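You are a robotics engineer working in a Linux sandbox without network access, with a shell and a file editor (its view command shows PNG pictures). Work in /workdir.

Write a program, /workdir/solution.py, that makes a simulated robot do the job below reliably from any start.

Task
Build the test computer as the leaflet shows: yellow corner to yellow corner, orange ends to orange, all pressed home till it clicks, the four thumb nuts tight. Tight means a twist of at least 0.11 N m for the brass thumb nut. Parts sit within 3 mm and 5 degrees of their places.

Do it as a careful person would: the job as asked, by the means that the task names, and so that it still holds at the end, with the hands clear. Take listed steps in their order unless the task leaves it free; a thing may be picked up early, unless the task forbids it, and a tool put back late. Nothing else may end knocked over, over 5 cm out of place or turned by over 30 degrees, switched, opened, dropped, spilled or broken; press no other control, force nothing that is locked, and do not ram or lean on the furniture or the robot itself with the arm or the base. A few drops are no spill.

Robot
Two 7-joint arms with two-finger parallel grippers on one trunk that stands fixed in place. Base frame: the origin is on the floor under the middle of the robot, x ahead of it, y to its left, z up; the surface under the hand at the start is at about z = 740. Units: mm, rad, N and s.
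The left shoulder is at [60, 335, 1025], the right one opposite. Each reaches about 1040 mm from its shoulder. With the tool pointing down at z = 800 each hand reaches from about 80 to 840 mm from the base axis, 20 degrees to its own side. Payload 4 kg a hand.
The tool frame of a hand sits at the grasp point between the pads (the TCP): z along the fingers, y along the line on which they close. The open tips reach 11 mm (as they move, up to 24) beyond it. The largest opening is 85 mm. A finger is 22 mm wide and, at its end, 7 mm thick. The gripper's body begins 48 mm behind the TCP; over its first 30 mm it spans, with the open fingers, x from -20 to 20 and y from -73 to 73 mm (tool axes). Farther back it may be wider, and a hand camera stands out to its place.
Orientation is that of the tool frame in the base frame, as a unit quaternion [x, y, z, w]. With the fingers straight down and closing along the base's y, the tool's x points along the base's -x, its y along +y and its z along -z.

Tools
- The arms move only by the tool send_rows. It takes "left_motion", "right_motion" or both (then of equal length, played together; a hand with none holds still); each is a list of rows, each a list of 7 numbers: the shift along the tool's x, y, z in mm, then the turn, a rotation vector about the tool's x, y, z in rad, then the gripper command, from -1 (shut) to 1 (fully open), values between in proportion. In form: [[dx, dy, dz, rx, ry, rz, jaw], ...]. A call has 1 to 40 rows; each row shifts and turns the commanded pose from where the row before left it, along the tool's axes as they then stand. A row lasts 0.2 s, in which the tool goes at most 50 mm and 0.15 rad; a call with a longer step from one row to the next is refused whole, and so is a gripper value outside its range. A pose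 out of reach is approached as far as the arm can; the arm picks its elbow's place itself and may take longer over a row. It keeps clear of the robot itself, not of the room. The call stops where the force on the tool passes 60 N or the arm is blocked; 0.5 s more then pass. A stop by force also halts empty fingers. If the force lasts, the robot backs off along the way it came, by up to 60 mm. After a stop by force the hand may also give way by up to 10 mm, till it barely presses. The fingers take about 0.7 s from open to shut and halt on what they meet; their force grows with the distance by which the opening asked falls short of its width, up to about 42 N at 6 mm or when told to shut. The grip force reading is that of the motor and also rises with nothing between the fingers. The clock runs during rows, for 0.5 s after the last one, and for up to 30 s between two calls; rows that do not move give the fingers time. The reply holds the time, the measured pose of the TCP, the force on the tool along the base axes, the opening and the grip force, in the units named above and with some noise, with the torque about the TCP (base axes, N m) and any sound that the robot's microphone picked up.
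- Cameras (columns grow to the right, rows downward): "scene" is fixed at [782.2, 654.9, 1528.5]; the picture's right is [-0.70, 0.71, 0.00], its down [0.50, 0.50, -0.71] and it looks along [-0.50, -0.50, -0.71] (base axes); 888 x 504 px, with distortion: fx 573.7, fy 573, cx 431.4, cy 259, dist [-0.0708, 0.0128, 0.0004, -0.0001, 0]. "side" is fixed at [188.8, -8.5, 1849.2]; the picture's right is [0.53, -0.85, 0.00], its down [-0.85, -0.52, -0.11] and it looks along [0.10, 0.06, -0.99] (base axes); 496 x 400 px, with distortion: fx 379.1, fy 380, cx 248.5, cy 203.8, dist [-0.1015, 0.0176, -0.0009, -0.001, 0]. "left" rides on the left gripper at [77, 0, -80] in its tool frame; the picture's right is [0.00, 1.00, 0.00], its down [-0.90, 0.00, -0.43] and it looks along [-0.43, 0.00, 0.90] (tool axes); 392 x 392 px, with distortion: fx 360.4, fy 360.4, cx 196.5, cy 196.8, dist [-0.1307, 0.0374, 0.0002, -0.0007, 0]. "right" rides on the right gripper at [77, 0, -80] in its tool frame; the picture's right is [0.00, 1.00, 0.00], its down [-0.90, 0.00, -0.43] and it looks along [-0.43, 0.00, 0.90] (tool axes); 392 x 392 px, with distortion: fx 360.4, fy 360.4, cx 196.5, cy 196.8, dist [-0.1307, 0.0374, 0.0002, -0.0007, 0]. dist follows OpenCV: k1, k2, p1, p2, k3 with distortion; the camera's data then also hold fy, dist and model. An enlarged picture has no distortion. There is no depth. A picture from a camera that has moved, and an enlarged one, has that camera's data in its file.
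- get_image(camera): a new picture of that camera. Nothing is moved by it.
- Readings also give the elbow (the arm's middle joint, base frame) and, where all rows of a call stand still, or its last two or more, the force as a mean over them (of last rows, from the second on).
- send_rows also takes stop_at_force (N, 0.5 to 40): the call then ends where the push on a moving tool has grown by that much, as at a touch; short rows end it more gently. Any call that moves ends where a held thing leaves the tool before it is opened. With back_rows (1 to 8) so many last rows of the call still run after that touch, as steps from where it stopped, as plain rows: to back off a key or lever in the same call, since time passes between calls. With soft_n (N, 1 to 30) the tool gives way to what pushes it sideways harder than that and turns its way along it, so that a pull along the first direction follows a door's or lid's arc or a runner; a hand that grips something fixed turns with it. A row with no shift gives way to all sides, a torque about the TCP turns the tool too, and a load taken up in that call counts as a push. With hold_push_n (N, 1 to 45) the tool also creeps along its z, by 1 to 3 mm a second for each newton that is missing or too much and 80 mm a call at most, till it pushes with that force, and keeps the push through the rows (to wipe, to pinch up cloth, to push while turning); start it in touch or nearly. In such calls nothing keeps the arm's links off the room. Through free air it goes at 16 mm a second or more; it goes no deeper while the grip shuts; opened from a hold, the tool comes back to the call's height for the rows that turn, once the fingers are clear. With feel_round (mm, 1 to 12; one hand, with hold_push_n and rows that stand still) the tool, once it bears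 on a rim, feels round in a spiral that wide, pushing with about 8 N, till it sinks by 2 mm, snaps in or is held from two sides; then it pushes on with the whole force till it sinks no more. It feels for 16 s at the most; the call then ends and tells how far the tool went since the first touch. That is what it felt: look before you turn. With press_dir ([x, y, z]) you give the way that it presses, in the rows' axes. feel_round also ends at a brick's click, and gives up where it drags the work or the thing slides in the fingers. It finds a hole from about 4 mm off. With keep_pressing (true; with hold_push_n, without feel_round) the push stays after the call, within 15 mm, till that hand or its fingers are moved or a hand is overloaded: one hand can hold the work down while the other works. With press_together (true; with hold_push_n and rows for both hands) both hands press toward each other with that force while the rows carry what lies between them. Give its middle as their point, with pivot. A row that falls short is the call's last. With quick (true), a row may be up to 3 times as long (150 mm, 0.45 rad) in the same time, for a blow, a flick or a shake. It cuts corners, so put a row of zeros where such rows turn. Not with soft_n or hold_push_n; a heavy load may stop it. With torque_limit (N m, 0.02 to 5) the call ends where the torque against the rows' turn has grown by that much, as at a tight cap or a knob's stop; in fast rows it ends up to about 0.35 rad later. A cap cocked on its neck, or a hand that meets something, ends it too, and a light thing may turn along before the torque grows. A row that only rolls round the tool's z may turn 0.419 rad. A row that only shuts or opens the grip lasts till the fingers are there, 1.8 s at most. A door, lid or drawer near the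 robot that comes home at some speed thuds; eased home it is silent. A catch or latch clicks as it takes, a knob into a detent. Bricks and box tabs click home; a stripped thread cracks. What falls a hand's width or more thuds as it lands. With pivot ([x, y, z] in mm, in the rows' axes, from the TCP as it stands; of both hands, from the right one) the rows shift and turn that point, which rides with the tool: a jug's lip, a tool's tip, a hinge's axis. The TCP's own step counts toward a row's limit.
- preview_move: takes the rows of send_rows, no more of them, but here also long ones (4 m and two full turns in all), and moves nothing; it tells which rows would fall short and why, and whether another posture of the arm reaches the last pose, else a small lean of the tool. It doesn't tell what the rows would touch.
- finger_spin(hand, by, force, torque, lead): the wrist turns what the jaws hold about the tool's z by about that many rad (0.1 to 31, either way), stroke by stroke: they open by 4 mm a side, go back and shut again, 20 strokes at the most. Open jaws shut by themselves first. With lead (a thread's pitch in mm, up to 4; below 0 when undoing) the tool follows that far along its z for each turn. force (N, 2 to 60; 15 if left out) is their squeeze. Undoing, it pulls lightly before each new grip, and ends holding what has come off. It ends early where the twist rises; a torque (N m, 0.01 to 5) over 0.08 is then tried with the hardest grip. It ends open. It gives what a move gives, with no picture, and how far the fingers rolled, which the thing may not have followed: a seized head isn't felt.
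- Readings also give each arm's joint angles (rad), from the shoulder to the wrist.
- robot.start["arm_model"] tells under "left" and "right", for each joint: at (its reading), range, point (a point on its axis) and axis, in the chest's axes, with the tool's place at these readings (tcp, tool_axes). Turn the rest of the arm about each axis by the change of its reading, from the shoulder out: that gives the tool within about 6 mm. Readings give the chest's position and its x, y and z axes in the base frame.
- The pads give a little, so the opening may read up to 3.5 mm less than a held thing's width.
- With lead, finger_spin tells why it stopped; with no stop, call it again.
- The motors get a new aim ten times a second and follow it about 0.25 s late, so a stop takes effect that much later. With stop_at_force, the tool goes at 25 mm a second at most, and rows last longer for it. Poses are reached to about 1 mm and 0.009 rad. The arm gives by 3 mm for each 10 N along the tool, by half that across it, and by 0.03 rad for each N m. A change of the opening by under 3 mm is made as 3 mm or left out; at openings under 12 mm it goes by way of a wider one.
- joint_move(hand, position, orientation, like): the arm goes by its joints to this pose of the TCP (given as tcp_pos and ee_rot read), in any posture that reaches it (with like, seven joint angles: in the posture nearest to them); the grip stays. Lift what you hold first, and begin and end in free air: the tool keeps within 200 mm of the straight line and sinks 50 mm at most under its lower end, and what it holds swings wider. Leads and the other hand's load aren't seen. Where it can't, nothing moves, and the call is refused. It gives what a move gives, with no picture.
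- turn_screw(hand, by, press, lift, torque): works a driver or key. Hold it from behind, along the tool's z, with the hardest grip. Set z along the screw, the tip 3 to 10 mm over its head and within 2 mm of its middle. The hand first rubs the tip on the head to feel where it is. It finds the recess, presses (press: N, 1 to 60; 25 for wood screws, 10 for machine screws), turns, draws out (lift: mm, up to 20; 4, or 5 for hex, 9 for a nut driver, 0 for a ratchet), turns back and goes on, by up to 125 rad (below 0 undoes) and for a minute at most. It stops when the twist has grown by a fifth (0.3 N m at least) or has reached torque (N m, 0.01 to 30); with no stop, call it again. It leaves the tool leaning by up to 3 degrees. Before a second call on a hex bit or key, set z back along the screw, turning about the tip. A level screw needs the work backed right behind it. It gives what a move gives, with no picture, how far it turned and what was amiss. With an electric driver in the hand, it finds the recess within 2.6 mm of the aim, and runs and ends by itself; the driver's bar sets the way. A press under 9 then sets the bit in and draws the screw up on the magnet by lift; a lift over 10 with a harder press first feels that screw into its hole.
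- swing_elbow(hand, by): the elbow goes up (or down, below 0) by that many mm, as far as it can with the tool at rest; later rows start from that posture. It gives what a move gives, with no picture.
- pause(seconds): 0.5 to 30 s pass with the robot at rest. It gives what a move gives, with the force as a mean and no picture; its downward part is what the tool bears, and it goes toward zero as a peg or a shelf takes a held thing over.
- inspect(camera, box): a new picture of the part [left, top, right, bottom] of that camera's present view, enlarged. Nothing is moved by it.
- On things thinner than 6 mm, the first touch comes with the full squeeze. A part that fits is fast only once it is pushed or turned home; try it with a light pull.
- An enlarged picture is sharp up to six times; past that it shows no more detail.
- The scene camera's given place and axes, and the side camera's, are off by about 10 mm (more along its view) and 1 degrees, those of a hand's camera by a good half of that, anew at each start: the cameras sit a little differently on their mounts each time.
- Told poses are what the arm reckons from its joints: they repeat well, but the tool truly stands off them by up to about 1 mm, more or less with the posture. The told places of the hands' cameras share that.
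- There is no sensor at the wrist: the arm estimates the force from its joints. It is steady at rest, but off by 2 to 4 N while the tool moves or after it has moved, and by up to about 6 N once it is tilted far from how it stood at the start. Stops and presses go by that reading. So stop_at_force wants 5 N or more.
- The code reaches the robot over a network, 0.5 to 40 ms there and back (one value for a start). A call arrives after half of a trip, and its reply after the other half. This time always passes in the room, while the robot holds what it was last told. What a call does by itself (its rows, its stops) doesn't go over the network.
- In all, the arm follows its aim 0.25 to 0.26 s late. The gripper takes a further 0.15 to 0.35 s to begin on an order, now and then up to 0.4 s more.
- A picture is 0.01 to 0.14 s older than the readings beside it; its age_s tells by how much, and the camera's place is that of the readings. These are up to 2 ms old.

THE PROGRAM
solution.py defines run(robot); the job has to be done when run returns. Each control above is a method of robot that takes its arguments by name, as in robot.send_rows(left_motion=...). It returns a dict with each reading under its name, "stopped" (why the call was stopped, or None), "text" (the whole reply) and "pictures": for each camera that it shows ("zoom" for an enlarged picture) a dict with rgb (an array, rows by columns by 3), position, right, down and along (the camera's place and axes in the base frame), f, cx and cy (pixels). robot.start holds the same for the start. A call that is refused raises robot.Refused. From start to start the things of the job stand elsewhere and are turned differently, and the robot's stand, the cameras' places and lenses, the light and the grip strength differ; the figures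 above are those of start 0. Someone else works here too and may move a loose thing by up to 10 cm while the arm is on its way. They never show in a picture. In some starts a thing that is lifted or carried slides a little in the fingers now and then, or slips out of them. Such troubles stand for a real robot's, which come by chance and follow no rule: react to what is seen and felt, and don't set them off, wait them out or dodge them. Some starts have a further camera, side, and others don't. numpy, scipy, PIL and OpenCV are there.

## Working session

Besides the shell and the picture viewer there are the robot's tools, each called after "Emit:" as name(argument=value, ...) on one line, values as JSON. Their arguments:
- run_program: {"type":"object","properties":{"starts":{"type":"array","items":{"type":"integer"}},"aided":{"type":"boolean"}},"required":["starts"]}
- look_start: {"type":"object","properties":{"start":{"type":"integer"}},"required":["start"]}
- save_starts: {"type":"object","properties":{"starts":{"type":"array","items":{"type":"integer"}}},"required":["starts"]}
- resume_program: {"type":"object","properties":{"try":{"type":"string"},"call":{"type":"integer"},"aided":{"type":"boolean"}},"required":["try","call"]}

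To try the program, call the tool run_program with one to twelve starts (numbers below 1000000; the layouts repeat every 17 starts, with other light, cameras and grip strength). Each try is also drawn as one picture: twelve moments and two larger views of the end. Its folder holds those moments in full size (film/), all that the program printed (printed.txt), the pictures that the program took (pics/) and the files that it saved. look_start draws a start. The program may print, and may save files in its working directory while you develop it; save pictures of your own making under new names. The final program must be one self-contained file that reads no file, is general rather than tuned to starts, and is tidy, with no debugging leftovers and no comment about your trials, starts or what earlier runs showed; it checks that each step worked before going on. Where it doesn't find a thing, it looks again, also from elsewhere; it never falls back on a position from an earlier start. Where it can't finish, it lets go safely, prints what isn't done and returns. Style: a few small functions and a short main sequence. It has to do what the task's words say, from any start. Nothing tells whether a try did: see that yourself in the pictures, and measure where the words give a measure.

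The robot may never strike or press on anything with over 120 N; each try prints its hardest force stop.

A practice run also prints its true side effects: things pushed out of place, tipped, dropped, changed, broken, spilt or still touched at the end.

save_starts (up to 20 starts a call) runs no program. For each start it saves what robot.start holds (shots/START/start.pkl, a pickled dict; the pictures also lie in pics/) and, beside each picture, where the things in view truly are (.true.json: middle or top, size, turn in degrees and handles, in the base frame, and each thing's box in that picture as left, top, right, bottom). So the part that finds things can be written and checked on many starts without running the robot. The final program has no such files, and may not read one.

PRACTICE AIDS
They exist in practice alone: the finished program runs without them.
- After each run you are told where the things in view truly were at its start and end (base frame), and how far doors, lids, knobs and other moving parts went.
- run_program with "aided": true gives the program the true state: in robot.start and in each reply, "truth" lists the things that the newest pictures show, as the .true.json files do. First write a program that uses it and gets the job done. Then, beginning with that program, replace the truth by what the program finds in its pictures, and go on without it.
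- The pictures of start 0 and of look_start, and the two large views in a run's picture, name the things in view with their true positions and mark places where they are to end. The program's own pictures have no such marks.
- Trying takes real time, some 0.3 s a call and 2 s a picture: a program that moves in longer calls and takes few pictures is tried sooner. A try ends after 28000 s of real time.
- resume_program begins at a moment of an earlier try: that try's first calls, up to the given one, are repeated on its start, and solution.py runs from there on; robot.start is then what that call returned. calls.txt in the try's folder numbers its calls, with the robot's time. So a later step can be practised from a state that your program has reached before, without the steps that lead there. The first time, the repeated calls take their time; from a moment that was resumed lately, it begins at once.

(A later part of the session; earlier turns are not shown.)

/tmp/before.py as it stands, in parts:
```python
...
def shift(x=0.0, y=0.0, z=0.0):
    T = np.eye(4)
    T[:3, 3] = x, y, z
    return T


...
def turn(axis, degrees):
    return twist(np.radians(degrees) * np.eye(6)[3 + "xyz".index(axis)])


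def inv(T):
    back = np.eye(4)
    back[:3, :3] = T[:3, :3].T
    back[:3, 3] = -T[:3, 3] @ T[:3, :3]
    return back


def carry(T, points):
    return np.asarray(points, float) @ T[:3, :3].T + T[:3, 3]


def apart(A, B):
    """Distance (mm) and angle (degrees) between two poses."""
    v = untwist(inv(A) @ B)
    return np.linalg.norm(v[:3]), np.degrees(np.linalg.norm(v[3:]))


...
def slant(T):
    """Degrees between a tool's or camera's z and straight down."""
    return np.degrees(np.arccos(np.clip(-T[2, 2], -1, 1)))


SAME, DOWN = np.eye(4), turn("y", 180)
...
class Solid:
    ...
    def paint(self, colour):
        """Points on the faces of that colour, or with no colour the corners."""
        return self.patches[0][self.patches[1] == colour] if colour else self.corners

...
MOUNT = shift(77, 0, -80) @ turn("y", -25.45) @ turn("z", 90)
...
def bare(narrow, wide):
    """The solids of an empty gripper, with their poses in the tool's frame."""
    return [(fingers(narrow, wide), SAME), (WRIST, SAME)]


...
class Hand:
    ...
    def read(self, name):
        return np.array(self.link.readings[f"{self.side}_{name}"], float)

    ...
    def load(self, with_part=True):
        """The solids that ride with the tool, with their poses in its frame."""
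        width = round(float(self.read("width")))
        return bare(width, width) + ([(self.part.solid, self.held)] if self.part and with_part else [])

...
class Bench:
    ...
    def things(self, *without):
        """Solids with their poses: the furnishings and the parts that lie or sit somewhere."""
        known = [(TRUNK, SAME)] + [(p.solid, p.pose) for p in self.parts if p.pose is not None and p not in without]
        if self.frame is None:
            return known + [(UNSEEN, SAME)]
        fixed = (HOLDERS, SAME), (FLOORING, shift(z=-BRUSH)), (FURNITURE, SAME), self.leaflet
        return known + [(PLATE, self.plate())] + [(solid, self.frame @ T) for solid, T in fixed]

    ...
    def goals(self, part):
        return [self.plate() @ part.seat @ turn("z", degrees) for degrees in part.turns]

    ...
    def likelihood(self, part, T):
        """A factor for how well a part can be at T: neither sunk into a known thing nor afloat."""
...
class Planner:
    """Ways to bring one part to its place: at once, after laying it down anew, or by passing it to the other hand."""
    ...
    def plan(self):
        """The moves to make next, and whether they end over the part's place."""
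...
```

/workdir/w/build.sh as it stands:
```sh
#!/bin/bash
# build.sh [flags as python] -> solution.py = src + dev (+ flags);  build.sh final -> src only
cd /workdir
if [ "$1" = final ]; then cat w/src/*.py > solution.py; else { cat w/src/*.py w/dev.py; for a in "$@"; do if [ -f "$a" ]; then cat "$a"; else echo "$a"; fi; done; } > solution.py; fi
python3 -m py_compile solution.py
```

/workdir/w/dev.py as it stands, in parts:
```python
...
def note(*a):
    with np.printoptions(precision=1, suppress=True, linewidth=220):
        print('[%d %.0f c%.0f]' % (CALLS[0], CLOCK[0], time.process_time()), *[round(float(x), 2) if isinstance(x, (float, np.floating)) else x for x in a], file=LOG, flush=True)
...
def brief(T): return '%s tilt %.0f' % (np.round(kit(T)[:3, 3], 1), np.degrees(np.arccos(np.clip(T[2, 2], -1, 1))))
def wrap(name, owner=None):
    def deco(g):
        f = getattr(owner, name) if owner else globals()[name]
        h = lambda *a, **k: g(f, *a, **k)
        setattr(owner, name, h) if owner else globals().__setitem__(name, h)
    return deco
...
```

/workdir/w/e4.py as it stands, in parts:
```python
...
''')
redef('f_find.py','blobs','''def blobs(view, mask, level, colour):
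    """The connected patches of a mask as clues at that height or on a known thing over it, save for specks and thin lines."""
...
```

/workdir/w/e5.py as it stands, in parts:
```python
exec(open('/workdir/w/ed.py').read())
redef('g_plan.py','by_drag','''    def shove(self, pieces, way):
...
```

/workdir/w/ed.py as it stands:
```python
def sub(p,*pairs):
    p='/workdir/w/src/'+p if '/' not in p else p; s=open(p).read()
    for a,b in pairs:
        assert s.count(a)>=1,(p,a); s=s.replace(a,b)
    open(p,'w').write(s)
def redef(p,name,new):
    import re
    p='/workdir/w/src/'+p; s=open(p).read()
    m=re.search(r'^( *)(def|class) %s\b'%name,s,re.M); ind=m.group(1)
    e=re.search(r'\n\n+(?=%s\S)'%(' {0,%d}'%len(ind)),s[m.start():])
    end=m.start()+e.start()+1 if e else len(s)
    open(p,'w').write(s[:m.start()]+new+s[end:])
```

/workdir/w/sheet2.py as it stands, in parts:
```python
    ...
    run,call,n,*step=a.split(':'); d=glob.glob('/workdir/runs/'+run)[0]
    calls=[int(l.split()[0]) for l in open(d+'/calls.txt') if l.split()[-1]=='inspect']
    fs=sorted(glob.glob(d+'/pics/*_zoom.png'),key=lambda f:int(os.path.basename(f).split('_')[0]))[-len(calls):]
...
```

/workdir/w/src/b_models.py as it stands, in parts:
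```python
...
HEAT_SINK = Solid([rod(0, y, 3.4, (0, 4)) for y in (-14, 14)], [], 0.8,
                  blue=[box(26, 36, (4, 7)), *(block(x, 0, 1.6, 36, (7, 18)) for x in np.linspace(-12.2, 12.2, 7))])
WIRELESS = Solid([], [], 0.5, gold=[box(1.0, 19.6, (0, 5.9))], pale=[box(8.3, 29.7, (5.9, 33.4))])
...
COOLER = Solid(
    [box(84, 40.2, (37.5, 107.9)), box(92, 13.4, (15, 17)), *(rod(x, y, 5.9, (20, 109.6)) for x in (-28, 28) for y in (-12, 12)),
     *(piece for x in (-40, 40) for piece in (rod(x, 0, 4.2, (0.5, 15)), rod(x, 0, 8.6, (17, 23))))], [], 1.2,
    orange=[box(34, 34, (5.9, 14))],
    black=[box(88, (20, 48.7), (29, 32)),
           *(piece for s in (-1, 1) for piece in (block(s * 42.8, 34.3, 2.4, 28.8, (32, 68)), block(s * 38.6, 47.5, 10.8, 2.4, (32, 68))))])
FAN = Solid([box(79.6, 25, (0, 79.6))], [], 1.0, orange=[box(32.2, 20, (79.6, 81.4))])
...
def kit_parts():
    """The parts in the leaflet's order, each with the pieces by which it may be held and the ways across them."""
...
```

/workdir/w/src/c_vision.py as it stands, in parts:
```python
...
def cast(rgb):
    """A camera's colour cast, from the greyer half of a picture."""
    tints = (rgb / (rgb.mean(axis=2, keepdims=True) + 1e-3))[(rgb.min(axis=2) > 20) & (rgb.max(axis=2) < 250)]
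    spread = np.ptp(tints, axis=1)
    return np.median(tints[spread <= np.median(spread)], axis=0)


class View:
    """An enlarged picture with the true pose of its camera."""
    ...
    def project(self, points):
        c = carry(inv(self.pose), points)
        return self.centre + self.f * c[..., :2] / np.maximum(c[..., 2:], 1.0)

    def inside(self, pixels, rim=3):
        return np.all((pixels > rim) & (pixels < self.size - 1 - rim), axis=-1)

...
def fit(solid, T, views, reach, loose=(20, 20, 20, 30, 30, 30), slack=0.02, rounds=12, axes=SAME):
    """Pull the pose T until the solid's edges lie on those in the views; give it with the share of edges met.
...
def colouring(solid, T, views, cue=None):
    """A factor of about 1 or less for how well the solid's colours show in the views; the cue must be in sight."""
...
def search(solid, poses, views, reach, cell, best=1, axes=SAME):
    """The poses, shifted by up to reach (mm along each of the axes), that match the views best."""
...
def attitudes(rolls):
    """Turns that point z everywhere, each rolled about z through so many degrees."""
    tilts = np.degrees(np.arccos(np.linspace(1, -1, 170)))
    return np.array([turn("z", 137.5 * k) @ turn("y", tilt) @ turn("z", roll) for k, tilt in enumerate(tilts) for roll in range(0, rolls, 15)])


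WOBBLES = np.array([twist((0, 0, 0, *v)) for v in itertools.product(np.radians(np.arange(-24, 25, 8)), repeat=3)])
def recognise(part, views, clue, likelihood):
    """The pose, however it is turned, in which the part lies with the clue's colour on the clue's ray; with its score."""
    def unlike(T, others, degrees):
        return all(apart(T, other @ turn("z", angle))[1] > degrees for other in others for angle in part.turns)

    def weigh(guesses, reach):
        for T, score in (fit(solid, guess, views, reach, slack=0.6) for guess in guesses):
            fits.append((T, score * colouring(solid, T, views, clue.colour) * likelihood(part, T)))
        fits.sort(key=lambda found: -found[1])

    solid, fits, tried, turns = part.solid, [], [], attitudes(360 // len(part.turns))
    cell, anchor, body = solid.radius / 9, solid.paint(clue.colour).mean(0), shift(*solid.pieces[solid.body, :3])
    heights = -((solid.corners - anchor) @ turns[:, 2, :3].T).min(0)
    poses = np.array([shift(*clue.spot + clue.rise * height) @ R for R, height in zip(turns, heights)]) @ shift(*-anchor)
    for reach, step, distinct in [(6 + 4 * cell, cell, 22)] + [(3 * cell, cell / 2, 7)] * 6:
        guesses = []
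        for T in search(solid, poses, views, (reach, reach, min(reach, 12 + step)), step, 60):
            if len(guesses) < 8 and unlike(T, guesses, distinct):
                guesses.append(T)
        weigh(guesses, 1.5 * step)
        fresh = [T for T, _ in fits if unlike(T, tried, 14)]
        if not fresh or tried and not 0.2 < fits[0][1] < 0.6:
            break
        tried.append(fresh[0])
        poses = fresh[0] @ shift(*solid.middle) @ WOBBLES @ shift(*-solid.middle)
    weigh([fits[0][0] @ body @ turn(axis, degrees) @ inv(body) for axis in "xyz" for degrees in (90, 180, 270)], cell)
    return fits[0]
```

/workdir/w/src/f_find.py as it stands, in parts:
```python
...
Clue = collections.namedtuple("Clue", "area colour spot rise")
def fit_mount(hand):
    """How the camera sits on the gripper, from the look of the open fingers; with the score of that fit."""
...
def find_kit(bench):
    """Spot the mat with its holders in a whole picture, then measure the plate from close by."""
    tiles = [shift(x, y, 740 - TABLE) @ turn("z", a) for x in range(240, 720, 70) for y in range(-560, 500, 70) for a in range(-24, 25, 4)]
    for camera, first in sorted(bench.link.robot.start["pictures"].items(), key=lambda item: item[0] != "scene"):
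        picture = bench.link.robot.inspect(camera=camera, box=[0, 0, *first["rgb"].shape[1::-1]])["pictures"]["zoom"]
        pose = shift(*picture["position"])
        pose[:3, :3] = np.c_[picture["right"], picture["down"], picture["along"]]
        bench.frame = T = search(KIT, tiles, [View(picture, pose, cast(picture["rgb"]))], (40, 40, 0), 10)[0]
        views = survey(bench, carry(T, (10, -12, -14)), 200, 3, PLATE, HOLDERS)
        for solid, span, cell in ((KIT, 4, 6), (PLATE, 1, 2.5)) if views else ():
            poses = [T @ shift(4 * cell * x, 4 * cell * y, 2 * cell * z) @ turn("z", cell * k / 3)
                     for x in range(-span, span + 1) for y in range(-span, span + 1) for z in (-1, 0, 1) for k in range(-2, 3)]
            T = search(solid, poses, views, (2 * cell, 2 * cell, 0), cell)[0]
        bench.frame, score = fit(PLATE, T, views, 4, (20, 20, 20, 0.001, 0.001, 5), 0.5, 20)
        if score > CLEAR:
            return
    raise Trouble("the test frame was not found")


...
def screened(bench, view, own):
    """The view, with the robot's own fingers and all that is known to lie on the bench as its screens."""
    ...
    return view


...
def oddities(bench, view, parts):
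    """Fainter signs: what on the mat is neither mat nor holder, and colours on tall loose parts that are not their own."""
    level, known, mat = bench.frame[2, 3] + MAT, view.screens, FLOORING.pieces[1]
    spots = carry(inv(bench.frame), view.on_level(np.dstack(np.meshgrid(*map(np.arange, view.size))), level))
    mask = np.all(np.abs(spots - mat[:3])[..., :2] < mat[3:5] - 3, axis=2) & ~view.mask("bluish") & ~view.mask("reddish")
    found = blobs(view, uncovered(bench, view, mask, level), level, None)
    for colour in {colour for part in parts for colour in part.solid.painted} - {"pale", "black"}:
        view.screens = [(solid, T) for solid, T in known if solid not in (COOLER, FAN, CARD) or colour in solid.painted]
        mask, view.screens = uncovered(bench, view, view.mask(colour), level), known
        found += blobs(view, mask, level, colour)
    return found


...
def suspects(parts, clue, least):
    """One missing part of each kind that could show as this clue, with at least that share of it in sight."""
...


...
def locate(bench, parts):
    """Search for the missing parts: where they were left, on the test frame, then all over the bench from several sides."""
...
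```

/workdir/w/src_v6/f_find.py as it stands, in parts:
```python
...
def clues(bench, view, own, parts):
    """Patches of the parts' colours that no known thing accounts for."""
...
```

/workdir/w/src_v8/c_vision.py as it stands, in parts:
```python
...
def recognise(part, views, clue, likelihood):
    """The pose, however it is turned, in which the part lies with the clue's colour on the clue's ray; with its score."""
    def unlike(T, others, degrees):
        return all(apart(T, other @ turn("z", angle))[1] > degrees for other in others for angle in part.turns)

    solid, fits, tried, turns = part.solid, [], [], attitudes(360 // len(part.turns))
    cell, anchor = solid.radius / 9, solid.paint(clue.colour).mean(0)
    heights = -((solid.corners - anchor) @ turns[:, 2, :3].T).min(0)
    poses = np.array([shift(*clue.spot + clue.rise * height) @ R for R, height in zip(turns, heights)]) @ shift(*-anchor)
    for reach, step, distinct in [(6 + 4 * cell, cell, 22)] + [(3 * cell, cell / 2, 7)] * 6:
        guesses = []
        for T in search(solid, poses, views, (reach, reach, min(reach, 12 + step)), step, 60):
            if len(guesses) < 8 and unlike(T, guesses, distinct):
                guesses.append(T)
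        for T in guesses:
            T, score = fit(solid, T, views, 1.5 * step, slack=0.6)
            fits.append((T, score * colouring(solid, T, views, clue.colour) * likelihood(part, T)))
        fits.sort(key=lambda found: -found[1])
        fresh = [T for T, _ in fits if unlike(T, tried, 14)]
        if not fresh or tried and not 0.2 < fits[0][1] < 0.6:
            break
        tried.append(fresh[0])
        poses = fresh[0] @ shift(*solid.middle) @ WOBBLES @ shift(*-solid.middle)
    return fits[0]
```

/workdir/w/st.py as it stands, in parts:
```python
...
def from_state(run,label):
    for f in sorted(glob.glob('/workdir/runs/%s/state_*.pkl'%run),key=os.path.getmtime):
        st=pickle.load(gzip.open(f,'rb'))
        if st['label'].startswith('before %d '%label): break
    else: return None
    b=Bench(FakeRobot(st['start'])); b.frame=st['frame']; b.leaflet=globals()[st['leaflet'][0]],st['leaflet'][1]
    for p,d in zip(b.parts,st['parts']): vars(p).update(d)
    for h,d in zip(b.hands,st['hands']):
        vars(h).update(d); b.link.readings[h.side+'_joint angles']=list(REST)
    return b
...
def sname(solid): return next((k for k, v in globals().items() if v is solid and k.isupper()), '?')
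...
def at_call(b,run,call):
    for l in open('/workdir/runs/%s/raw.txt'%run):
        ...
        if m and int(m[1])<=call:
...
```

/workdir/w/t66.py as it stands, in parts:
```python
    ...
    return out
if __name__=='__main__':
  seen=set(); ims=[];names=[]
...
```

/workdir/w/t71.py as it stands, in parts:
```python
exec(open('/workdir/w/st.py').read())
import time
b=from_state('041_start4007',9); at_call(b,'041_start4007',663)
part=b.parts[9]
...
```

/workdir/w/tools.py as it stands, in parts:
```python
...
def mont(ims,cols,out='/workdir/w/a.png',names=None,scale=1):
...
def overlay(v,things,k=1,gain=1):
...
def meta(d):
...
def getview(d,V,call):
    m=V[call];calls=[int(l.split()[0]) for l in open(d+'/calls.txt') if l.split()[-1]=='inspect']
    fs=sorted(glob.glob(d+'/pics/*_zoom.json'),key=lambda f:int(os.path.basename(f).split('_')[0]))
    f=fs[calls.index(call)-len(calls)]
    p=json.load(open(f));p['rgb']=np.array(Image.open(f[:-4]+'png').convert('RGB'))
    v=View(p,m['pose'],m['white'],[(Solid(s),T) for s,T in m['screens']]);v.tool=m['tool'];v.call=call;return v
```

```bash
cd /workdir; cat > w/t72.py <<'EOF'
exec(open('/workdir/w/st.py').read())
def pics(run):
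    d='/workdir/runs/'+run
    calls=[int(l.split()[0]) for l in open(d+'/calls.txt') if l.split()[-1]=='inspect']
    fs=sorted(glob.glob(d+'/pics/*_zoom.json'),key=lambda f:int(os.path.basename(f).split('_')[0]))[-len(calls):]
    return dict(zip(calls,fs))
def view_of(run,call,P,M=None):
    f=P[call]; p=json.load(open(f)); p['rgb']=np.array(Image.open(f[:-4]+'png').convert('RGB'))
    pose=shift(*p['position']); pose[:3,:3]=Rotation.from_matrix(np.c_[p['right'],p['down'],p['along']]).as_matrix()
    white=cast(np.array(Image.open('/workdir/runs/%s/pics/000_right.png'%run).convert('RGB')))
    tool=pose@inv(MOUNT); v=View(p,tool@(MOUNT if M is None else M),white); v.tool=tool; return v
def own_of(v): return [(s,v.tool@T) for s,T in bare(85,85)]
def mark(b,v,clues,parts,least=0.1):
    im=np.clip(v.rgb,0,255).astype(np.uint8).copy()
    for c in clues:
        if suspects(parts,c,least):
            x,y=v.project(c.spot).astype(int); cv2.circle(im,(x,y),12,(255,0,255) if c.colour is None else (0,255,0),1); cv2.putText(im,'%.0f'%c.area,(x+12,y),0,0.4,(255,255,0),1)
    return im
class H:
    def __init__(s,vs): s.vs=list(vs)
    def tool(s): return SAME
    def look(s,*a): return s.vs.pop(0)
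def mount_of(run,P,k):
    cs=sorted(P)[k:k+2]; return fit_mount(H([view_of(run,c,P) for c in cs]))
if __name__=='__main__':
    run='044_start2069'; P=pics(run); print(sorted(P)[:8])
    M,sc=mount_of(run,P,2); print('mount',sc)
    b=from_state('041_start4007',7)
    for k in (1,2,3): b.parts[k].pose=b.goals(b.parts[k])[0]
    b.parts[16].pose=shift(700,-257,751); b.parts[9].pose=shift(397,-769,740)
    w=b.parts[7]; w.pose=None; ims=[];names=[]
    for c in (700,703,706,709,712,715,718,721,724,728,731,735,739,743,746,749):
        v=view_of(run,c,P,M); t=time.time(); cl=oddities(b,screened(b,v,own_of(v)),[w])
        print(c,'%.1fs'%(time.time()-t),[(x.colour,round(x.area),*np.round(carry(inv(b.frame),x.spot)).astype(int).tolist()) for x in cl if suspects([w],x,0.1)])
        ims.append(mark(b,v,cl,[w])); names.append(str(c))
    mont(ims,4,names=names,scale=0.85)
EOF
python3 w/t72.py
```

```text
[2, 3, 5, 6, 7, 12, 16, 20]
mount 0.5223066763521871
700 0.1s [(None, 490, 73, 206, -27)]
703 0.1s [(None, 217, 69, 210, -27)]
706 0.0s [(None, 453, 71, 221, -27)]
709 0.1s []
712 0.1s []
715 0.1s []
718 0.1s [(None, 248, -152, -27, -27), (None, 179, -152, 7, -27)]
721 0.1s [(None, 397, 94, 218, -27), (None, 282, -152, -26, -27), (None, 210, -152, 7, -27), ('gold', 18, 101, 218, -27)]
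724 0.0s []
728 0.1s [(None, 540, 100, 202, -27)]
731 0.1s [(None, 574, 98, 192, -27)]
735 0.1s [(None, 399, 76, 238, -27)]
739 0.1s []
743 0.0s []
746 0.0s []
749 0.1s [(None, 319, -152, -13, -27), (None, 194, 92, 240, -27)]
```

View /workdir/w/a.png

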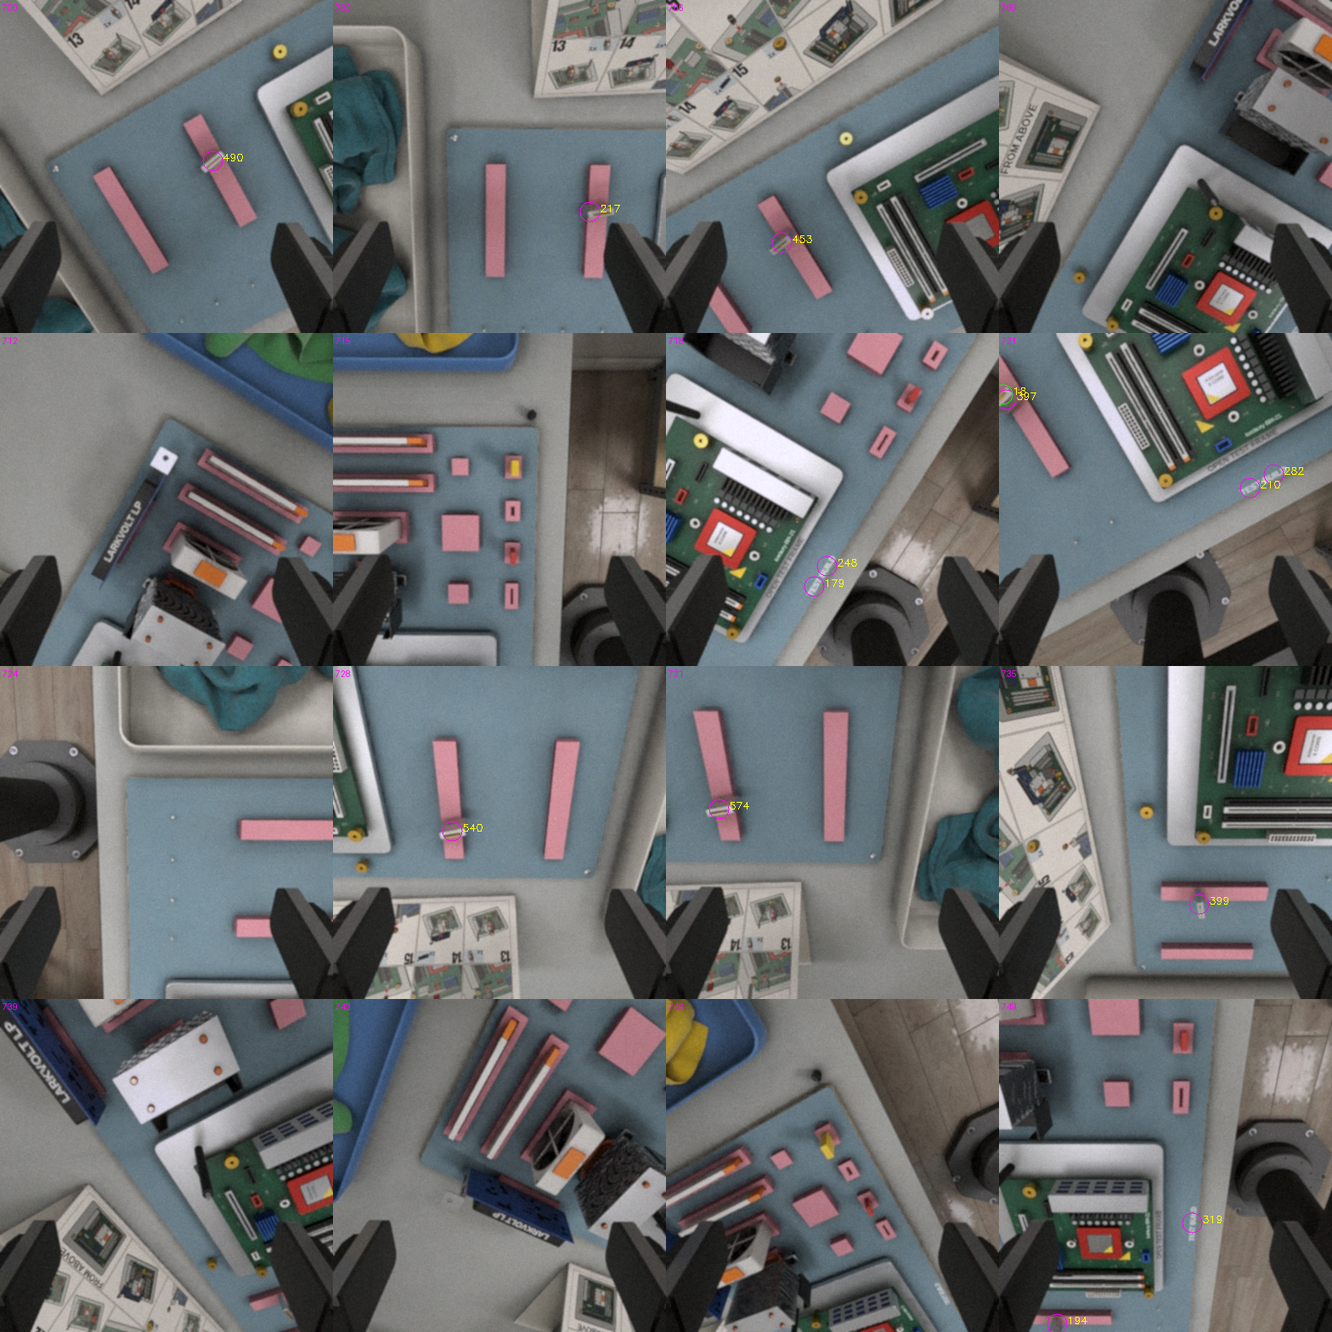

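```bash
cd /workdir; python3 - <<'EOF'
exec(open('/workdir/w/ed.py').read())
sub('f_find.py',("< mat[3:5] - 3, axis=2)","< mat[3:5] - (14, 3), axis=2)"))
EOF
cat > w/t73.py <<'EOF'
src=open('/workdir/w/t72.py').read().split("if __name__")[0]; exec(src)
def kitp(b,T,s): return np.round(carry(T,s.middle),0), 'tilt %.0f'%(180-slant(T))
def tryplan(b,p):
    t=time.time()
    try:
        moves,ready=Planner(b,p).plan(); print('  plan',ready,[sm(m) if m.grip else 'drag' for m in moves],'%.0fs'%(time.time()-t))
    except Trouble as e: print('  TROUBLE',e)
if sys.argv[1]=='a':
    run='044_start2069'; P=pics(run); M,sc=mount_of(run,P,2)
    b=from_state('041_start4007',7); at_call(b,'041_start4007',663)
    for k in (1,2,3): b.parts[k].pose=b.goals(b.parts[k])[0]
    w=b.parts[7]; w.pose=None
    for first,others in ((700,(706,728,735)),(731,(700,706,735))):
        v=view_of(run,first,P,M); cl=[c for c in oddities(b,screened(b,v,own_of(v)),[w]) if suspects([w],c,0.1)][0]
        vs=[view_of(run,c,P,M) for c in others]
        T,s=recognise(w,vs,cl,b.likelihood); print('wireless',s,*kitp(b,T,WIRELESS),b.likelihood(w,T))
    w.pose=T; tryplan(b,w)
else:
    run='044_start2055'; P=pics(run); print(sorted(P)[:8]); M,sc=mount_of(run,P,2); print('mount',sc)
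    b=from_state('041_start4000',6); at_call(b,'041_start4000',600)
    for k in (1,2,3): b.parts[k].pose=b.goals(b.parts[k])[0]
    b.parts[7].pose=shift(229,-249,735); b.parts[9].pose=shift(373,-489,740); b.parts[16].pose=shift(333,272,751)
    sink,cooler,fan=b.parts[6],b.parts[13],b.parts[14]; sink.pose=cooler.pose=fan.pose=None
    for p,cs,spot in ((cooler,(545,548,551),(448,-252,751)),(fan,(554,557,560),(453,-337,751))):
        T,s=recognise(p,[view_of(run,c,P,M) for c in cs],Clue(0,None,np.array(spot,float),np.eye(3)[2]),b.likelihood); p.pose=T; print(p.name,s,*kitp(b,T,p.solid))
    ims=[];names=[];clues=[]
    for c in (530,576,579,582,585,608,612,616,636):
        v=view_of(run,c,P,M); cl=oddities(b,screened(b,v,own_of(v)),[sink]); good=[x for x in cl if suspects([sink],x,0.1)]
        print(c,[(x.colour,round(x.area),*np.round(x.spot).astype(int).tolist()) for x in good]); clues+=[x for x in good if x.colour]
        ims.append(mark(b,v,cl,[sink])); names.append(str(c))
    mont(ims,3,names=names,scale=0.85)
    for cl in clues[:3]:
        vs=[view_of(run,c,P,M) for c in (536,539,542)]
        for v in vs: v.screens=[(s,T) for s,T in b.things() if s in (COOLER,FAN)]
        T,s=recognise(sink,vs,cl,b.likelihood); print('sink',s,*kitp(b,T,HEAT_SINK),b.likelihood(sink,T))
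    sink.pose=T; tryplan(b,sink)
EOF
(timeout 200 python3 w/t73.py a > /tmp/a.txt 2>&1 &) ; timeout 200 python3 w/t73.py b; cat /tmp/a.txt
```

```text
[2, 3, 5, 6, 7, 12, 15, 18]
mount 0.5134731056541053
tower cooler 0.5524723818961704 [ 447. -253.  788.] tilt 110
cooler fan 0.5557719938799129 [ 452. -337.  794.] tilt 18
530 [('blue', 1528, 455, -303, 809)]
576 [('blue', 1661, 454, -304, 809)]
579 []
582 [('blue', 1571, 455, -298, 811)]
585 [('blue', 1958, 460, -299, 813)]
608 [('blue', 652, 454, -292, 813)]
612 [('blue', 1104, 455, -293, 813)]
616 [('blue', 405, 449, -300, 811)]
636 [('blue', 1517, 452, -304, 809)]
sink 0.3097078944762083 [ 457. -289.  829.] tilt 39 1
sink 0.3052865967860787 [ 459. -300.  817.] tilt 16 1
sink 0.29823823762098517 [ 453. -289.  829.] tilt 38 1
  plan True ['r c6 w36 o50 g0'] 0s
wireless 0.3193028859367496 [ 629. -124.  781.] tilt 178 1
wireless 0.4663054955051008 [ 627. -120.  782.] tilt 24 1
  plan True ['r c3 w8 o22 g0'] 0s
```

View /workdir/w/a.png

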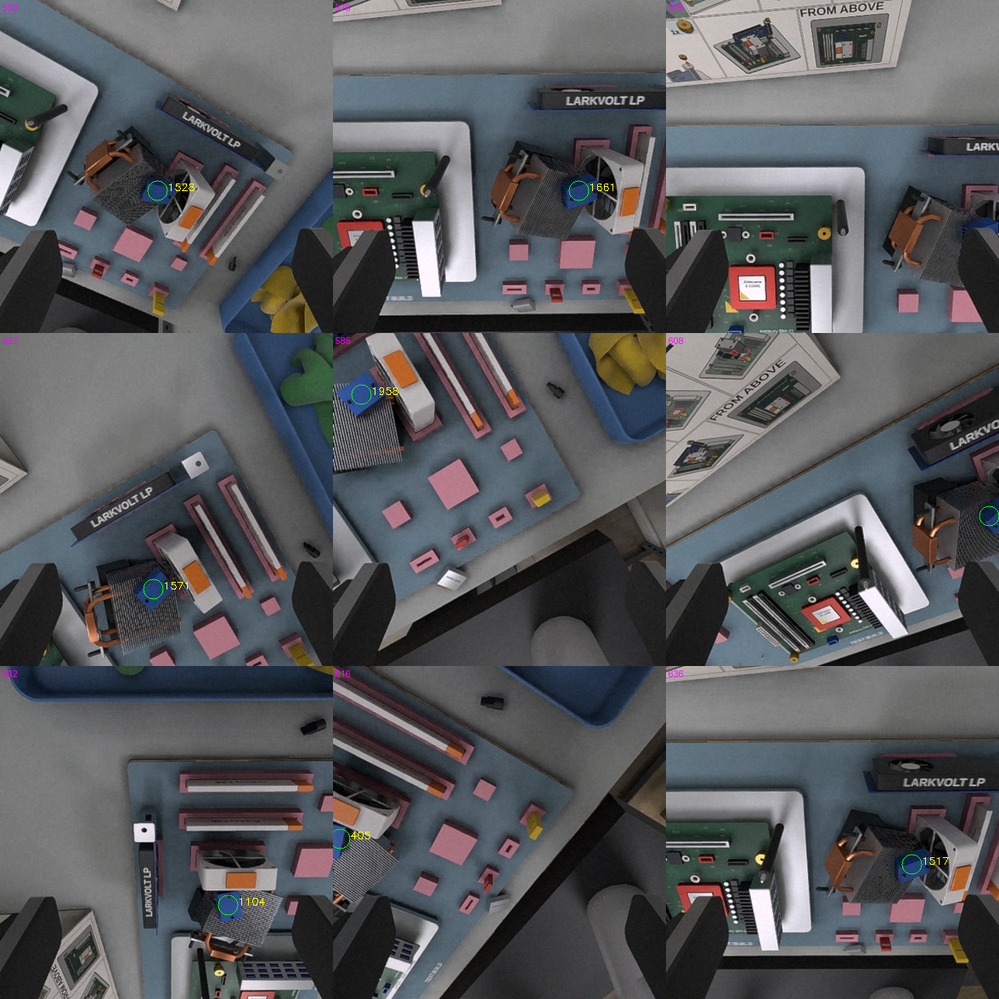

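```bash
cd /workdir; sed -n 76,134p w/src/c_vision.py; cat > w/t74.py <<'EOF'
src=open('/workdir/w/t72.py').read().split("if __name__")[0]; exec(src)
def kitp(T,s): return np.round(carry(T,s.middle),0), 'tilt %.0f'%(180-slant(T))
run='044_start2055'; P=pics(run); M,sc=mount_of(run,P,2)
b=from_state('041_start4000',6); at_call(b,'041_start4000',600)
sink,cooler,fan=b.parts[6],b.parts[13],b.parts[14]; sink.pose=cooler.pose=fan.pose=None
for p,cs,spot in ((cooler,(545,548,551),(448,-252,751)),(fan,(554,557,560),(453,-337,751))):
    T,s=recognise(p,[view_of(run,c,P,M) for c in cs],Clue(0,None,np.array(spot,float),np.eye(3)[2]),b.likelihood); p.pose=T
pickle.dump((cooler.pose,fan.pose,M),open('/tmp/cf.pkl','wb'))
vs=[view_of(run,c,P,M) for c in (536,539,542)]
for v in vs: v.screens=[(s,T) for s,T in b.things() if s in (COOLER,FAN)]
A=[R for R in attitudes(180) if R[2,2]<-0.8]
poses=[shift(458,-300,819)@R@shift(*-HEAT_SINK.middle) for R in A]
fits=sorted((fit(HEAT_SINK,g,vs,3,slack=0.6) for g in search(HEAT_SINK,poses,vs,(4,4,4),1.3,12)),key=lambda f:-f[1])
for T,s in fits[:5]: print(s,*kitp(T,HEAT_SINK),colouring(HEAT_SINK,T,vs,'blue'),b.likelihood(sink,T))
T=fits[0][0]; pickle.dump(T,open('/tmp/sink.pkl','wb'))
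mont([overlay(v,[(HEAT_SINK,T)],1) for v in vs],3)
sink.pose=T
t=time.time()
moves,ready=Planner(b,sink).plan(); print('  plan',ready,[sm(m) if m.grip else 'drag' for m in moves],'%.0fs'%(time.time()-t))
EOF
timeout 200 python3 w/t74.py
```

```text
        across, along = (np.sqrt(((gx * a + gy * b) ** 2).sum(-1)) for a, b in ((nx, ny), (ny, -nx)))
        return np.maximum(across - along, 0)

    def nearest_edges(self, pixels, normals, reach):
        """Per pixel, how far along its normal the likeliest edge lies, and how distinct that is."""
        steps = np.arange(-int(reach) - 2, int(reach) + 3, dtype=np.float32)
        c = self.contrast(pixels[:, None] + steps[:, None] * normals[:, None], normals[:, None])
        before, here, after = c[:, :-2], c[:, 1:-1], c[:, 2:]
        distinct = here / (here + FAINT) * ((here >= before) & (here > after))
        best = (distinct * np.exp(-(steps[1:-1] / reach) ** 2)).argmax(1)
        before, here, after, distinct = (a[np.arange(len(c)), best] for a in (before, here, after, distinct))
        return steps[1:-1][best] + np.clip((after - before) / (4 * here - 2 * before - 2 * after + 1e-6), -1, 1), distinct


FAINT = 4.0


def sample(image, pixels):
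    grid = np.asarray(pixels, np.float32).reshape(len(pixels), -1, 2)
    return cv2.remap(image, grid, None, cv2.INTER_LINEAR).reshape(*pixels.shape[:-1], *image.shape[2:])


def fit(solid, T, views, reach, loose=(20, 20, 20, 30, 30, 30), slack=0.02, rounds=12, axes=SAME):
    """Pull the pose T until the solid's edges lie on those in the views; give it with the share of edges met.

    Edges are first sought within reach mm. The pose may leave T by about loose (mm and degrees, along the
    given axes), and each camera may be about slack mm beside its place.
    """
    first, offsets = T @ shift(*solid.middle), np.zeros((len(views), 2))
    root = np.kron(np.eye(2), axes[:3, :3].T @ T[:3, :3]) / np.r_[loose[:3], np.radians(loose[3:])][:, None]
    stiff = np.eye(6 + offsets.size) / slack ** 2
    stiff[:6, :6] = root.T @ root
    met = np.zeros(2)
    for count, left in enumerate(np.linspace(1, 0, rounds)):
        if count % 4 == 0:
            edges = [view.visible_edges(solid, T) for view in views]
        centre = T @ shift(*solid.middle)
        H, g = stiff, -stiff @ np.r_[untwist(inv(first) @ centre), offsets.ravel()]
        met = np.zeros(2)
        for k, view in enumerate(views):
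            if len(edges[k]) < 5:
                continue
            points, pixels, normals = view.trace(solid, T, edges[k])
            ray = carry(inv(view.pose), points)
            scale = view.f / ray[:, 2].mean()
            window = 1.5 * max(reach * scale / 1.5, 1) ** left
            miss, distinct = view.nearest_edges(pixels + offsets[k] * scale, normals, window)
            pull = np.c_[normals, -(normals * ray[:, :2]).sum(1) / ray[:, 2]] * view.f / ray[:, 2:]
            pull = pull @ view.pose[:3, :3].T @ T[:3, :3]
            J = np.zeros((len(points), len(g)))
            J[:, :6] = np.c_[pull, np.cross(carry(inv(centre), points), pull)]
            J[:, 6 + 2 * k:8 + 2 * k] = normals * scale
            weight = distinct ** 2 / (1 + (2 * miss / window) ** 2) / (window ** 2 * 4)
            H, g = H + J.T @ (J * weight[:, None]), g + J.T @ (weight * miss)
            met += (distinct * np.exp(-(miss / max(1.5, 0.15 * scale)) ** 2)).sum(), len(points)
        step = np.linalg.solve(H, g)
        T, offsets = centre @ twist(step) @ shift(*-solid.middle), offsets + step[6:].reshape(-1, 2)
    return T, met[0] / max(met[1], 30)

0.48759876348329373 [ 457. -301.  821.] tilt 156 1.0902985074626868 1
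0.4867993098135649 [ 457. -301.  820.] tilt 156 1.0902985074626868 1
0.48649684295821943 [ 457. -301.  820.] tilt 156 1.0794117647058825 1
0.4683282635710385 [ 457. -301.  821.] tilt 156 1.0794117647058825 1
0.45615558693449154 [ 458. -301.  822.] tilt 154 1.0611111111111111 1
  plan False ['r c8 w26 o40 g50'] 8s
```

View /workdir/w/a.png

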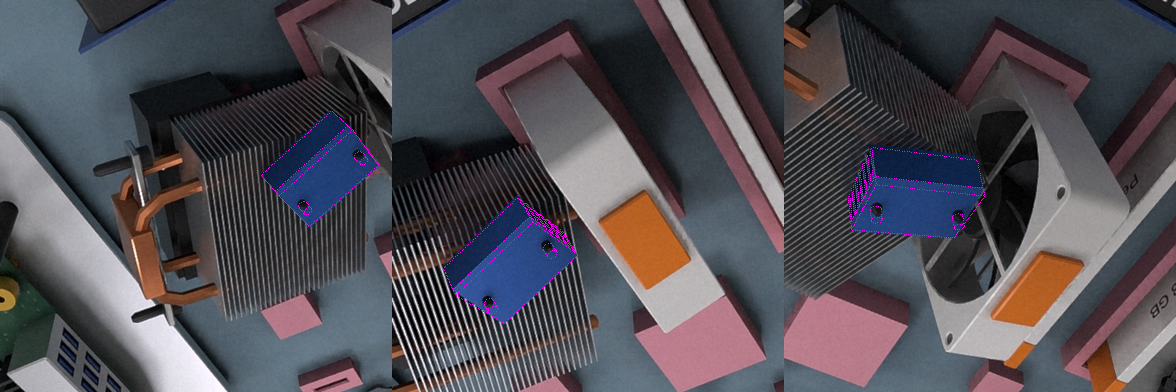

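```bash
cd /workdir; python3 - <<'EOF'
exec(open('/workdir/w/ed.py').read())
sub('c_vision.py',
 ("""        poses = fresh[0] @ shift(*solid.middle) @ WOBBLES @ shift(*-solid.middle)
    weigh([fits""","""        poses = fresh[0] @ middle @ WOBBLES @ inv(middle)
    for T in [T @ middle @ turn("x", 180) for T, _ in fits if unlike(T, tried[1:], 14)][:1] if 0.2 < fits[0][1] < 0.6 else ():
        weigh(search(solid, T @ WOBBLES @ inv(middle), views, (3 * cell,) * 3, cell / 2, 4), cell)
    weigh([fits"""),
 ("    cell, anchor, body = solid.radius / 9, solid.paint(clue.colour).mean(0), shift(*solid.pieces[solid.body, :3])\n",
  "    cell, anchor = solid.radius / 9, solid.paint(clue.colour).mean(0)\n    middle, body = shift(*solid.middle), shift(*solid.pieces[solid.body, :3])\n"))
sub('c_vision.py',("""    for T in [T @ middle @ turn("x", 180) for T, _ in fits if unlike(T, tried[1:], 14)][:1] if 0.2 < fits[0][1] < 0.6 else ():
        weigh(search(solid, T @ WOBBLES @ inv(middle), views, (3 * cell,) * 3, cell / 2, 4), cell)
""","""    if 0.2 < fits[0][1] < 0.6:
        weigh(search(solid, fits[0][0] @ middle @ turn("x", 180) @ WOBBLES @ inv(middle), views, (3 * cell,) * 3, cell / 2, 4), cell)
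"""))
EOF
(timeout 200 python3 w/t73.py a > /tmp/a.txt 2>&1 &) ; sed -i 's/for cl in clues\[:3\]/for cl in clues[:8]/' w/t73.py; timeout 200 python3 w/t73.py b | tail -9; cat /tmp/a.txt
```

```text
sink 0.3097078944762083 [ 457. -289.  829.] tilt 39 1
sink 0.5256092559985804 [ 457. -301.  820.] tilt 156 1
sink 0.29823823762098517 [ 453. -289.  829.] tilt 38 1
sink 0.3007647137593758 [ 453. -288.  831.] tilt 18 1
sink 0.5252926850701242 [ 457. -301.  820.] tilt 156 1
sink 0.5252953539260337 [ 457. -301.  820.] tilt 156 1
sink 0.29541566753652654 [ 448. -287.  826.] tilt 18 1
sink 0.30046042355928365 [ 453. -289.  830.] tilt 22 1
  plan True ['r c6 w36 o50 g0'] 0s
wireless 0.3193028859367496 [ 629. -124.  781.] tilt 178 1
wireless 0.4663054955051008 [ 627. -120.  782.] tilt 24 1
  plan True ['r c3 w8 o22 g0'] 0s
```

```bash
cd /workdir; python3 - <<'EOF'
exec(open('/workdir/w/ed.py').read())
redef('c_vision.py','recognise','''def hunt(part, views, poses, credit):
    """The best pose near any of the given ones, sought coarsely and then closely; with its score times its credit."""
    def unlike(T, others, degrees):
        return all(apart(T, other @ turn("z", angle))[1] > degrees for other in others for angle in part.turns)

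    def weigh(guesses, reach):
        fits.extend((T, score * credit(T)) for T, score in (fit(solid, guess, views, reach, slack=0.6) for guess in guesses))
        fits.sort(key=lambda found: -found[1])

    solid, fits, tried = part.solid, [], []
    cell, body = solid.radius / 9, shift(*solid.pieces[solid.body, :3])
    for reach, step, distinct in [(6 + 4 * cell, cell, 22)] + [(3 * cell, cell / 2, 7)] * 6:
        guesses = []
        for T in search(solid, poses, views, (reach, reach, min(reach, 12 + step)), step, 60):
            if len(guesses) < 8 and unlike(T, guesses, distinct):
                guesses.append(T)
        weigh(guesses, 1.5 * step)
        fresh = [T for T, _ in fits if unlike(T, tried, 14)]
        if not fresh or tried and not 0.2 < fits[0][1] < 0.6:
            break
        tried.append(fresh[0])
        poses = fresh[0] @ shift(*solid.middle) @ WOBBLES @ shift(*-solid.middle)
    weigh([fits[0][0] @ body @ turn(axis, degrees) @ inv(body) for axis in "xyz" for degrees in (90, 180, 270)], cell)
    return fits[0]


def recognise(part, views, clue, likelihood):
    """The pose, however it is turned, in which the part lies with the clue's colour on the clue's ray; with its score."""
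    def credit(T):
        return colouring(solid, T, views, clue.colour) * likelihood(part, T)

    solid, turns = part.solid, attitudes(360 // len(part.turns))
    anchor = solid.paint(clue.colour).mean(0)
    heights = -((solid.corners - anchor) @ turns[:, 2, :3].T).min(0)
    poses = np.array([shift(*clue.spot + clue.rise * height) @ R for R, height in zip(turns, heights)]) @ shift(*-anchor)
    T, score = first = hunt(part, views, poses, credit)
    if not 0.2 < score < 0.45:
        return first
    return max(first, hunt(part, views, poses[poses[:, :3, 2] @ T[:3, 2] < 0], credit), key=lambda found: found[1])
''')
EOF
cat > w/t75.py <<'EOF'
exec(open('/workdir/w/st.py').read())
parts={sname(p.solid):p for p in kit_parts()}
n=0
for d in sorted(glob.glob('/workdir/runs/04[13]_*')+glob.glob('/workdir/runs/039_*'),reverse=True):
    V,R=meta(d)
    for r in R:
        if 'recognise_' in r.get('label','') and 0.2<r['score']<0.45:
            p=parts[r['solid']]; vs=[getview(d,V,c) for c in r['views']]; t=time.time()
            found=[]; h=hunt
            def hunt(*a): found.append(h(*a)); return found[-1]
            T,s=recognise(p,vs,Clue(*r['clue']),lambda *a:1); hunt=h
            print(d[-14:],r['label'],'was %.2f'%r['score'],'hunts',['%.2f'%f[1] for f in found],'apart',np.round(apart(T@shift(*p.solid.middle),r['T']@shift(*p.solid.middle))),'%.0fs'%(time.time()-t),flush=True)
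EOF
(timeout 150 python3 w/t75.py > /tmp/a.txt 2>&1 &) ; timeout 200 python3 w/t73.py b | tail -9; sleep 45; cat /tmp/a.txt
```

```text
sink 0.5253475356356556 [ 457. -301.  820.] tilt 156 1
sink 0.5325256220045067 [ 457. -301.  821.] tilt 156 1
sink 0.525573175083466 [ 457. -301.  820.] tilt 156 1
sink 0.5257749785266735 [ 457. -301.  820.] tilt 156 1
sink 0.47219331652110735 [ 455. -303.  823.] tilt 124 1
sink 0.5308639877453837 [ 457. -301.  821.] tilt 156 1
sink 0.5307054998423153 [ 457. -301.  820.] tilt 156 1
sink 0.5294442337430336 [ 457. -301.  820.] tilt 156 1
  plan False ['r c8 w26 o40 g50'] 9s
/041_start4007 173_recognise_NUT was 0.21 hunts ['0.21', '0.18'] apart [0. 0.] 5s
/041_start4005 624_recognise_SECURITY was 0.44 hunts ['0.44', '0.43'] apart [0. 0.] 8s
/041_start4002 438_recognise_WIRELESS was 0.45 hunts ['0.45', '0.43'] apart [0. 0.] 8s
/041_start4001 512_recognise_SECURITY was 0.45 hunts ['0.45', '0.41'] apart [0. 0.] 8s
/041_start4001 574_recognise_SECURITY was 0.44 hunts ['0.44', '0.27'] apart [0. 0.] 8s
/039_start3089 358_recognise_MEMORY was 0.27 hunts ['0.77'] apart [ 43. 112.] 7s
/039_start3088 405_recognise_FAN was 0.44 hunts ['0.58'] apart [  2. 180.] 4s
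/039_start3088 666_recognise_FAN was 0.40 hunts ['0.66'] apart [  0. 180.] 2s
/039_start3088 800_recognise_MEMORY was 0.42 hunts ['0.71'] apart [0. 0.] 4s
/039_start3088 867_recognise_COOLER was 0.45 hunts ['0.44', '0.28'] apart [0. 0.] 18s
/039_start3088 877_recognise_MEMORY was 0.44 hunts ['0.66'] apart [  5. 173.] 4s
/039_start3088 925_recognise_MEMORY was 0.40 hunts ['0.67'] apart [0. 0.] 5s
/039_start3088 981_recognise_MEMORY was 0.44 hunts ['0.72'] apart [  6. 176.] 4s
/039_start3088 1009_recognise_MEMORY was 0.44 hunts ['0.73'] apart [0. 0.] 4s
/039_start3088 1022_recognise_MEMORY was 0.43 hunts ['0.72'] apart [0. 0.] 4s
/039_start3087 172_recognise_WIRELESS was 0.22 hunts ['0.27', '0.25'] apart [ 16. 159.] 8s
/039_start3086 132_recognise_BEEPER was 0.21 hunts ['0.70'] apart [0. 0.] 3s
/039_start3086 162_recognise_NUT was 0.24 hunts ['0.23', '0.18'] apart [  5. 165.] 5s
/039_start3086 400_recognise_MEMORY was 0.21 hunts ['0.21', '0.73'] apart [35. 46.] 10s
/039_start3084 176_recognise_WIRELESS was 0.30 hunts ['0.30', '0.20'] apart [0. 0.] 5s
/039_start3084 873_recognise_COOLER was 0.41 hunts ['0.40', '0.17'] apart [0. 0.] 15s
/039_start3084 971_recognise_FAN was 0.36 hunts ['0.60'] apart [0. 0.] 2s
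/039_start3083 548_recognise_MEMORY was 0.42 hunts ['0.70'] apart [0. 0.] 4s
/039_start3083 575_recognise_MEMORY was 0.43 hunts ['0.72'] apart [0. 0.] 4s
```

```bash
cd /workdir; cat > w/t76.py <<'EOF'
src=open('/workdir/w/t72.py').read().split("if __name__")[0]; exec(src)
run='044_start2055'; P=pics(run); C,F,M=pickle.load(open('/tmp/cf.pkl','rb')); ims=[];names=[]
for c in sorted(P):
    if 250<c<=530:
        v=view_of(run,c,P,M); u=v.project(carry(C,COOLER.middle))
        if v.inside(u,60) and v.f<450:
            im=overlay(v,[(COOLER,C),(FAN,F)],2); x,y=(2*u).astype(int); ims.append(np.pad(im,((150,150),(150,150),(0,0)))[y:y+300,x:x+300]); names.append(str(c))
mont(ims[-8:],4,names=names[-8:])
EOF
python3 w/t76.py; cat > w/odd.py <<'EOF'
SKIP_TIGHT, ONLY, CHECKPOINTS = True, (2,), False
@wrap('comb')
def _(f, bench, parts, signs, least, **sides):
    if signs is oddities: f(bench, parts, signs, least, **sides)
@wrap('oddities')
def _(f, bench, view, parts):
    r = f(bench, view, parts); note('  oddities', [(c.colour, round(c.area), *np.round(carry(inv(bench.frame), c.spot)).tolist()) for c in r if suspects(parts, c, 0.1)]); return r
@wrap('build_in')
def _(f, bench, part):
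    if bench.parts.index(part) == 2:
        for p in (bench.parts[2], bench.parts[12]): note('was', p.name, brief(p.pose)); p.pose = p.last = None; p.troubled = True
        locate(bench, [bench.parts[2], bench.parts[12]])
        for p in (bench.parts[2], bench.parts[12]): note('now', p.name, p.pose is not None and brief(p.pose))
        raise SystemExit
EOF
w/build.sh 'WALL=3' w/odd.py
```

```text
(no output)
```

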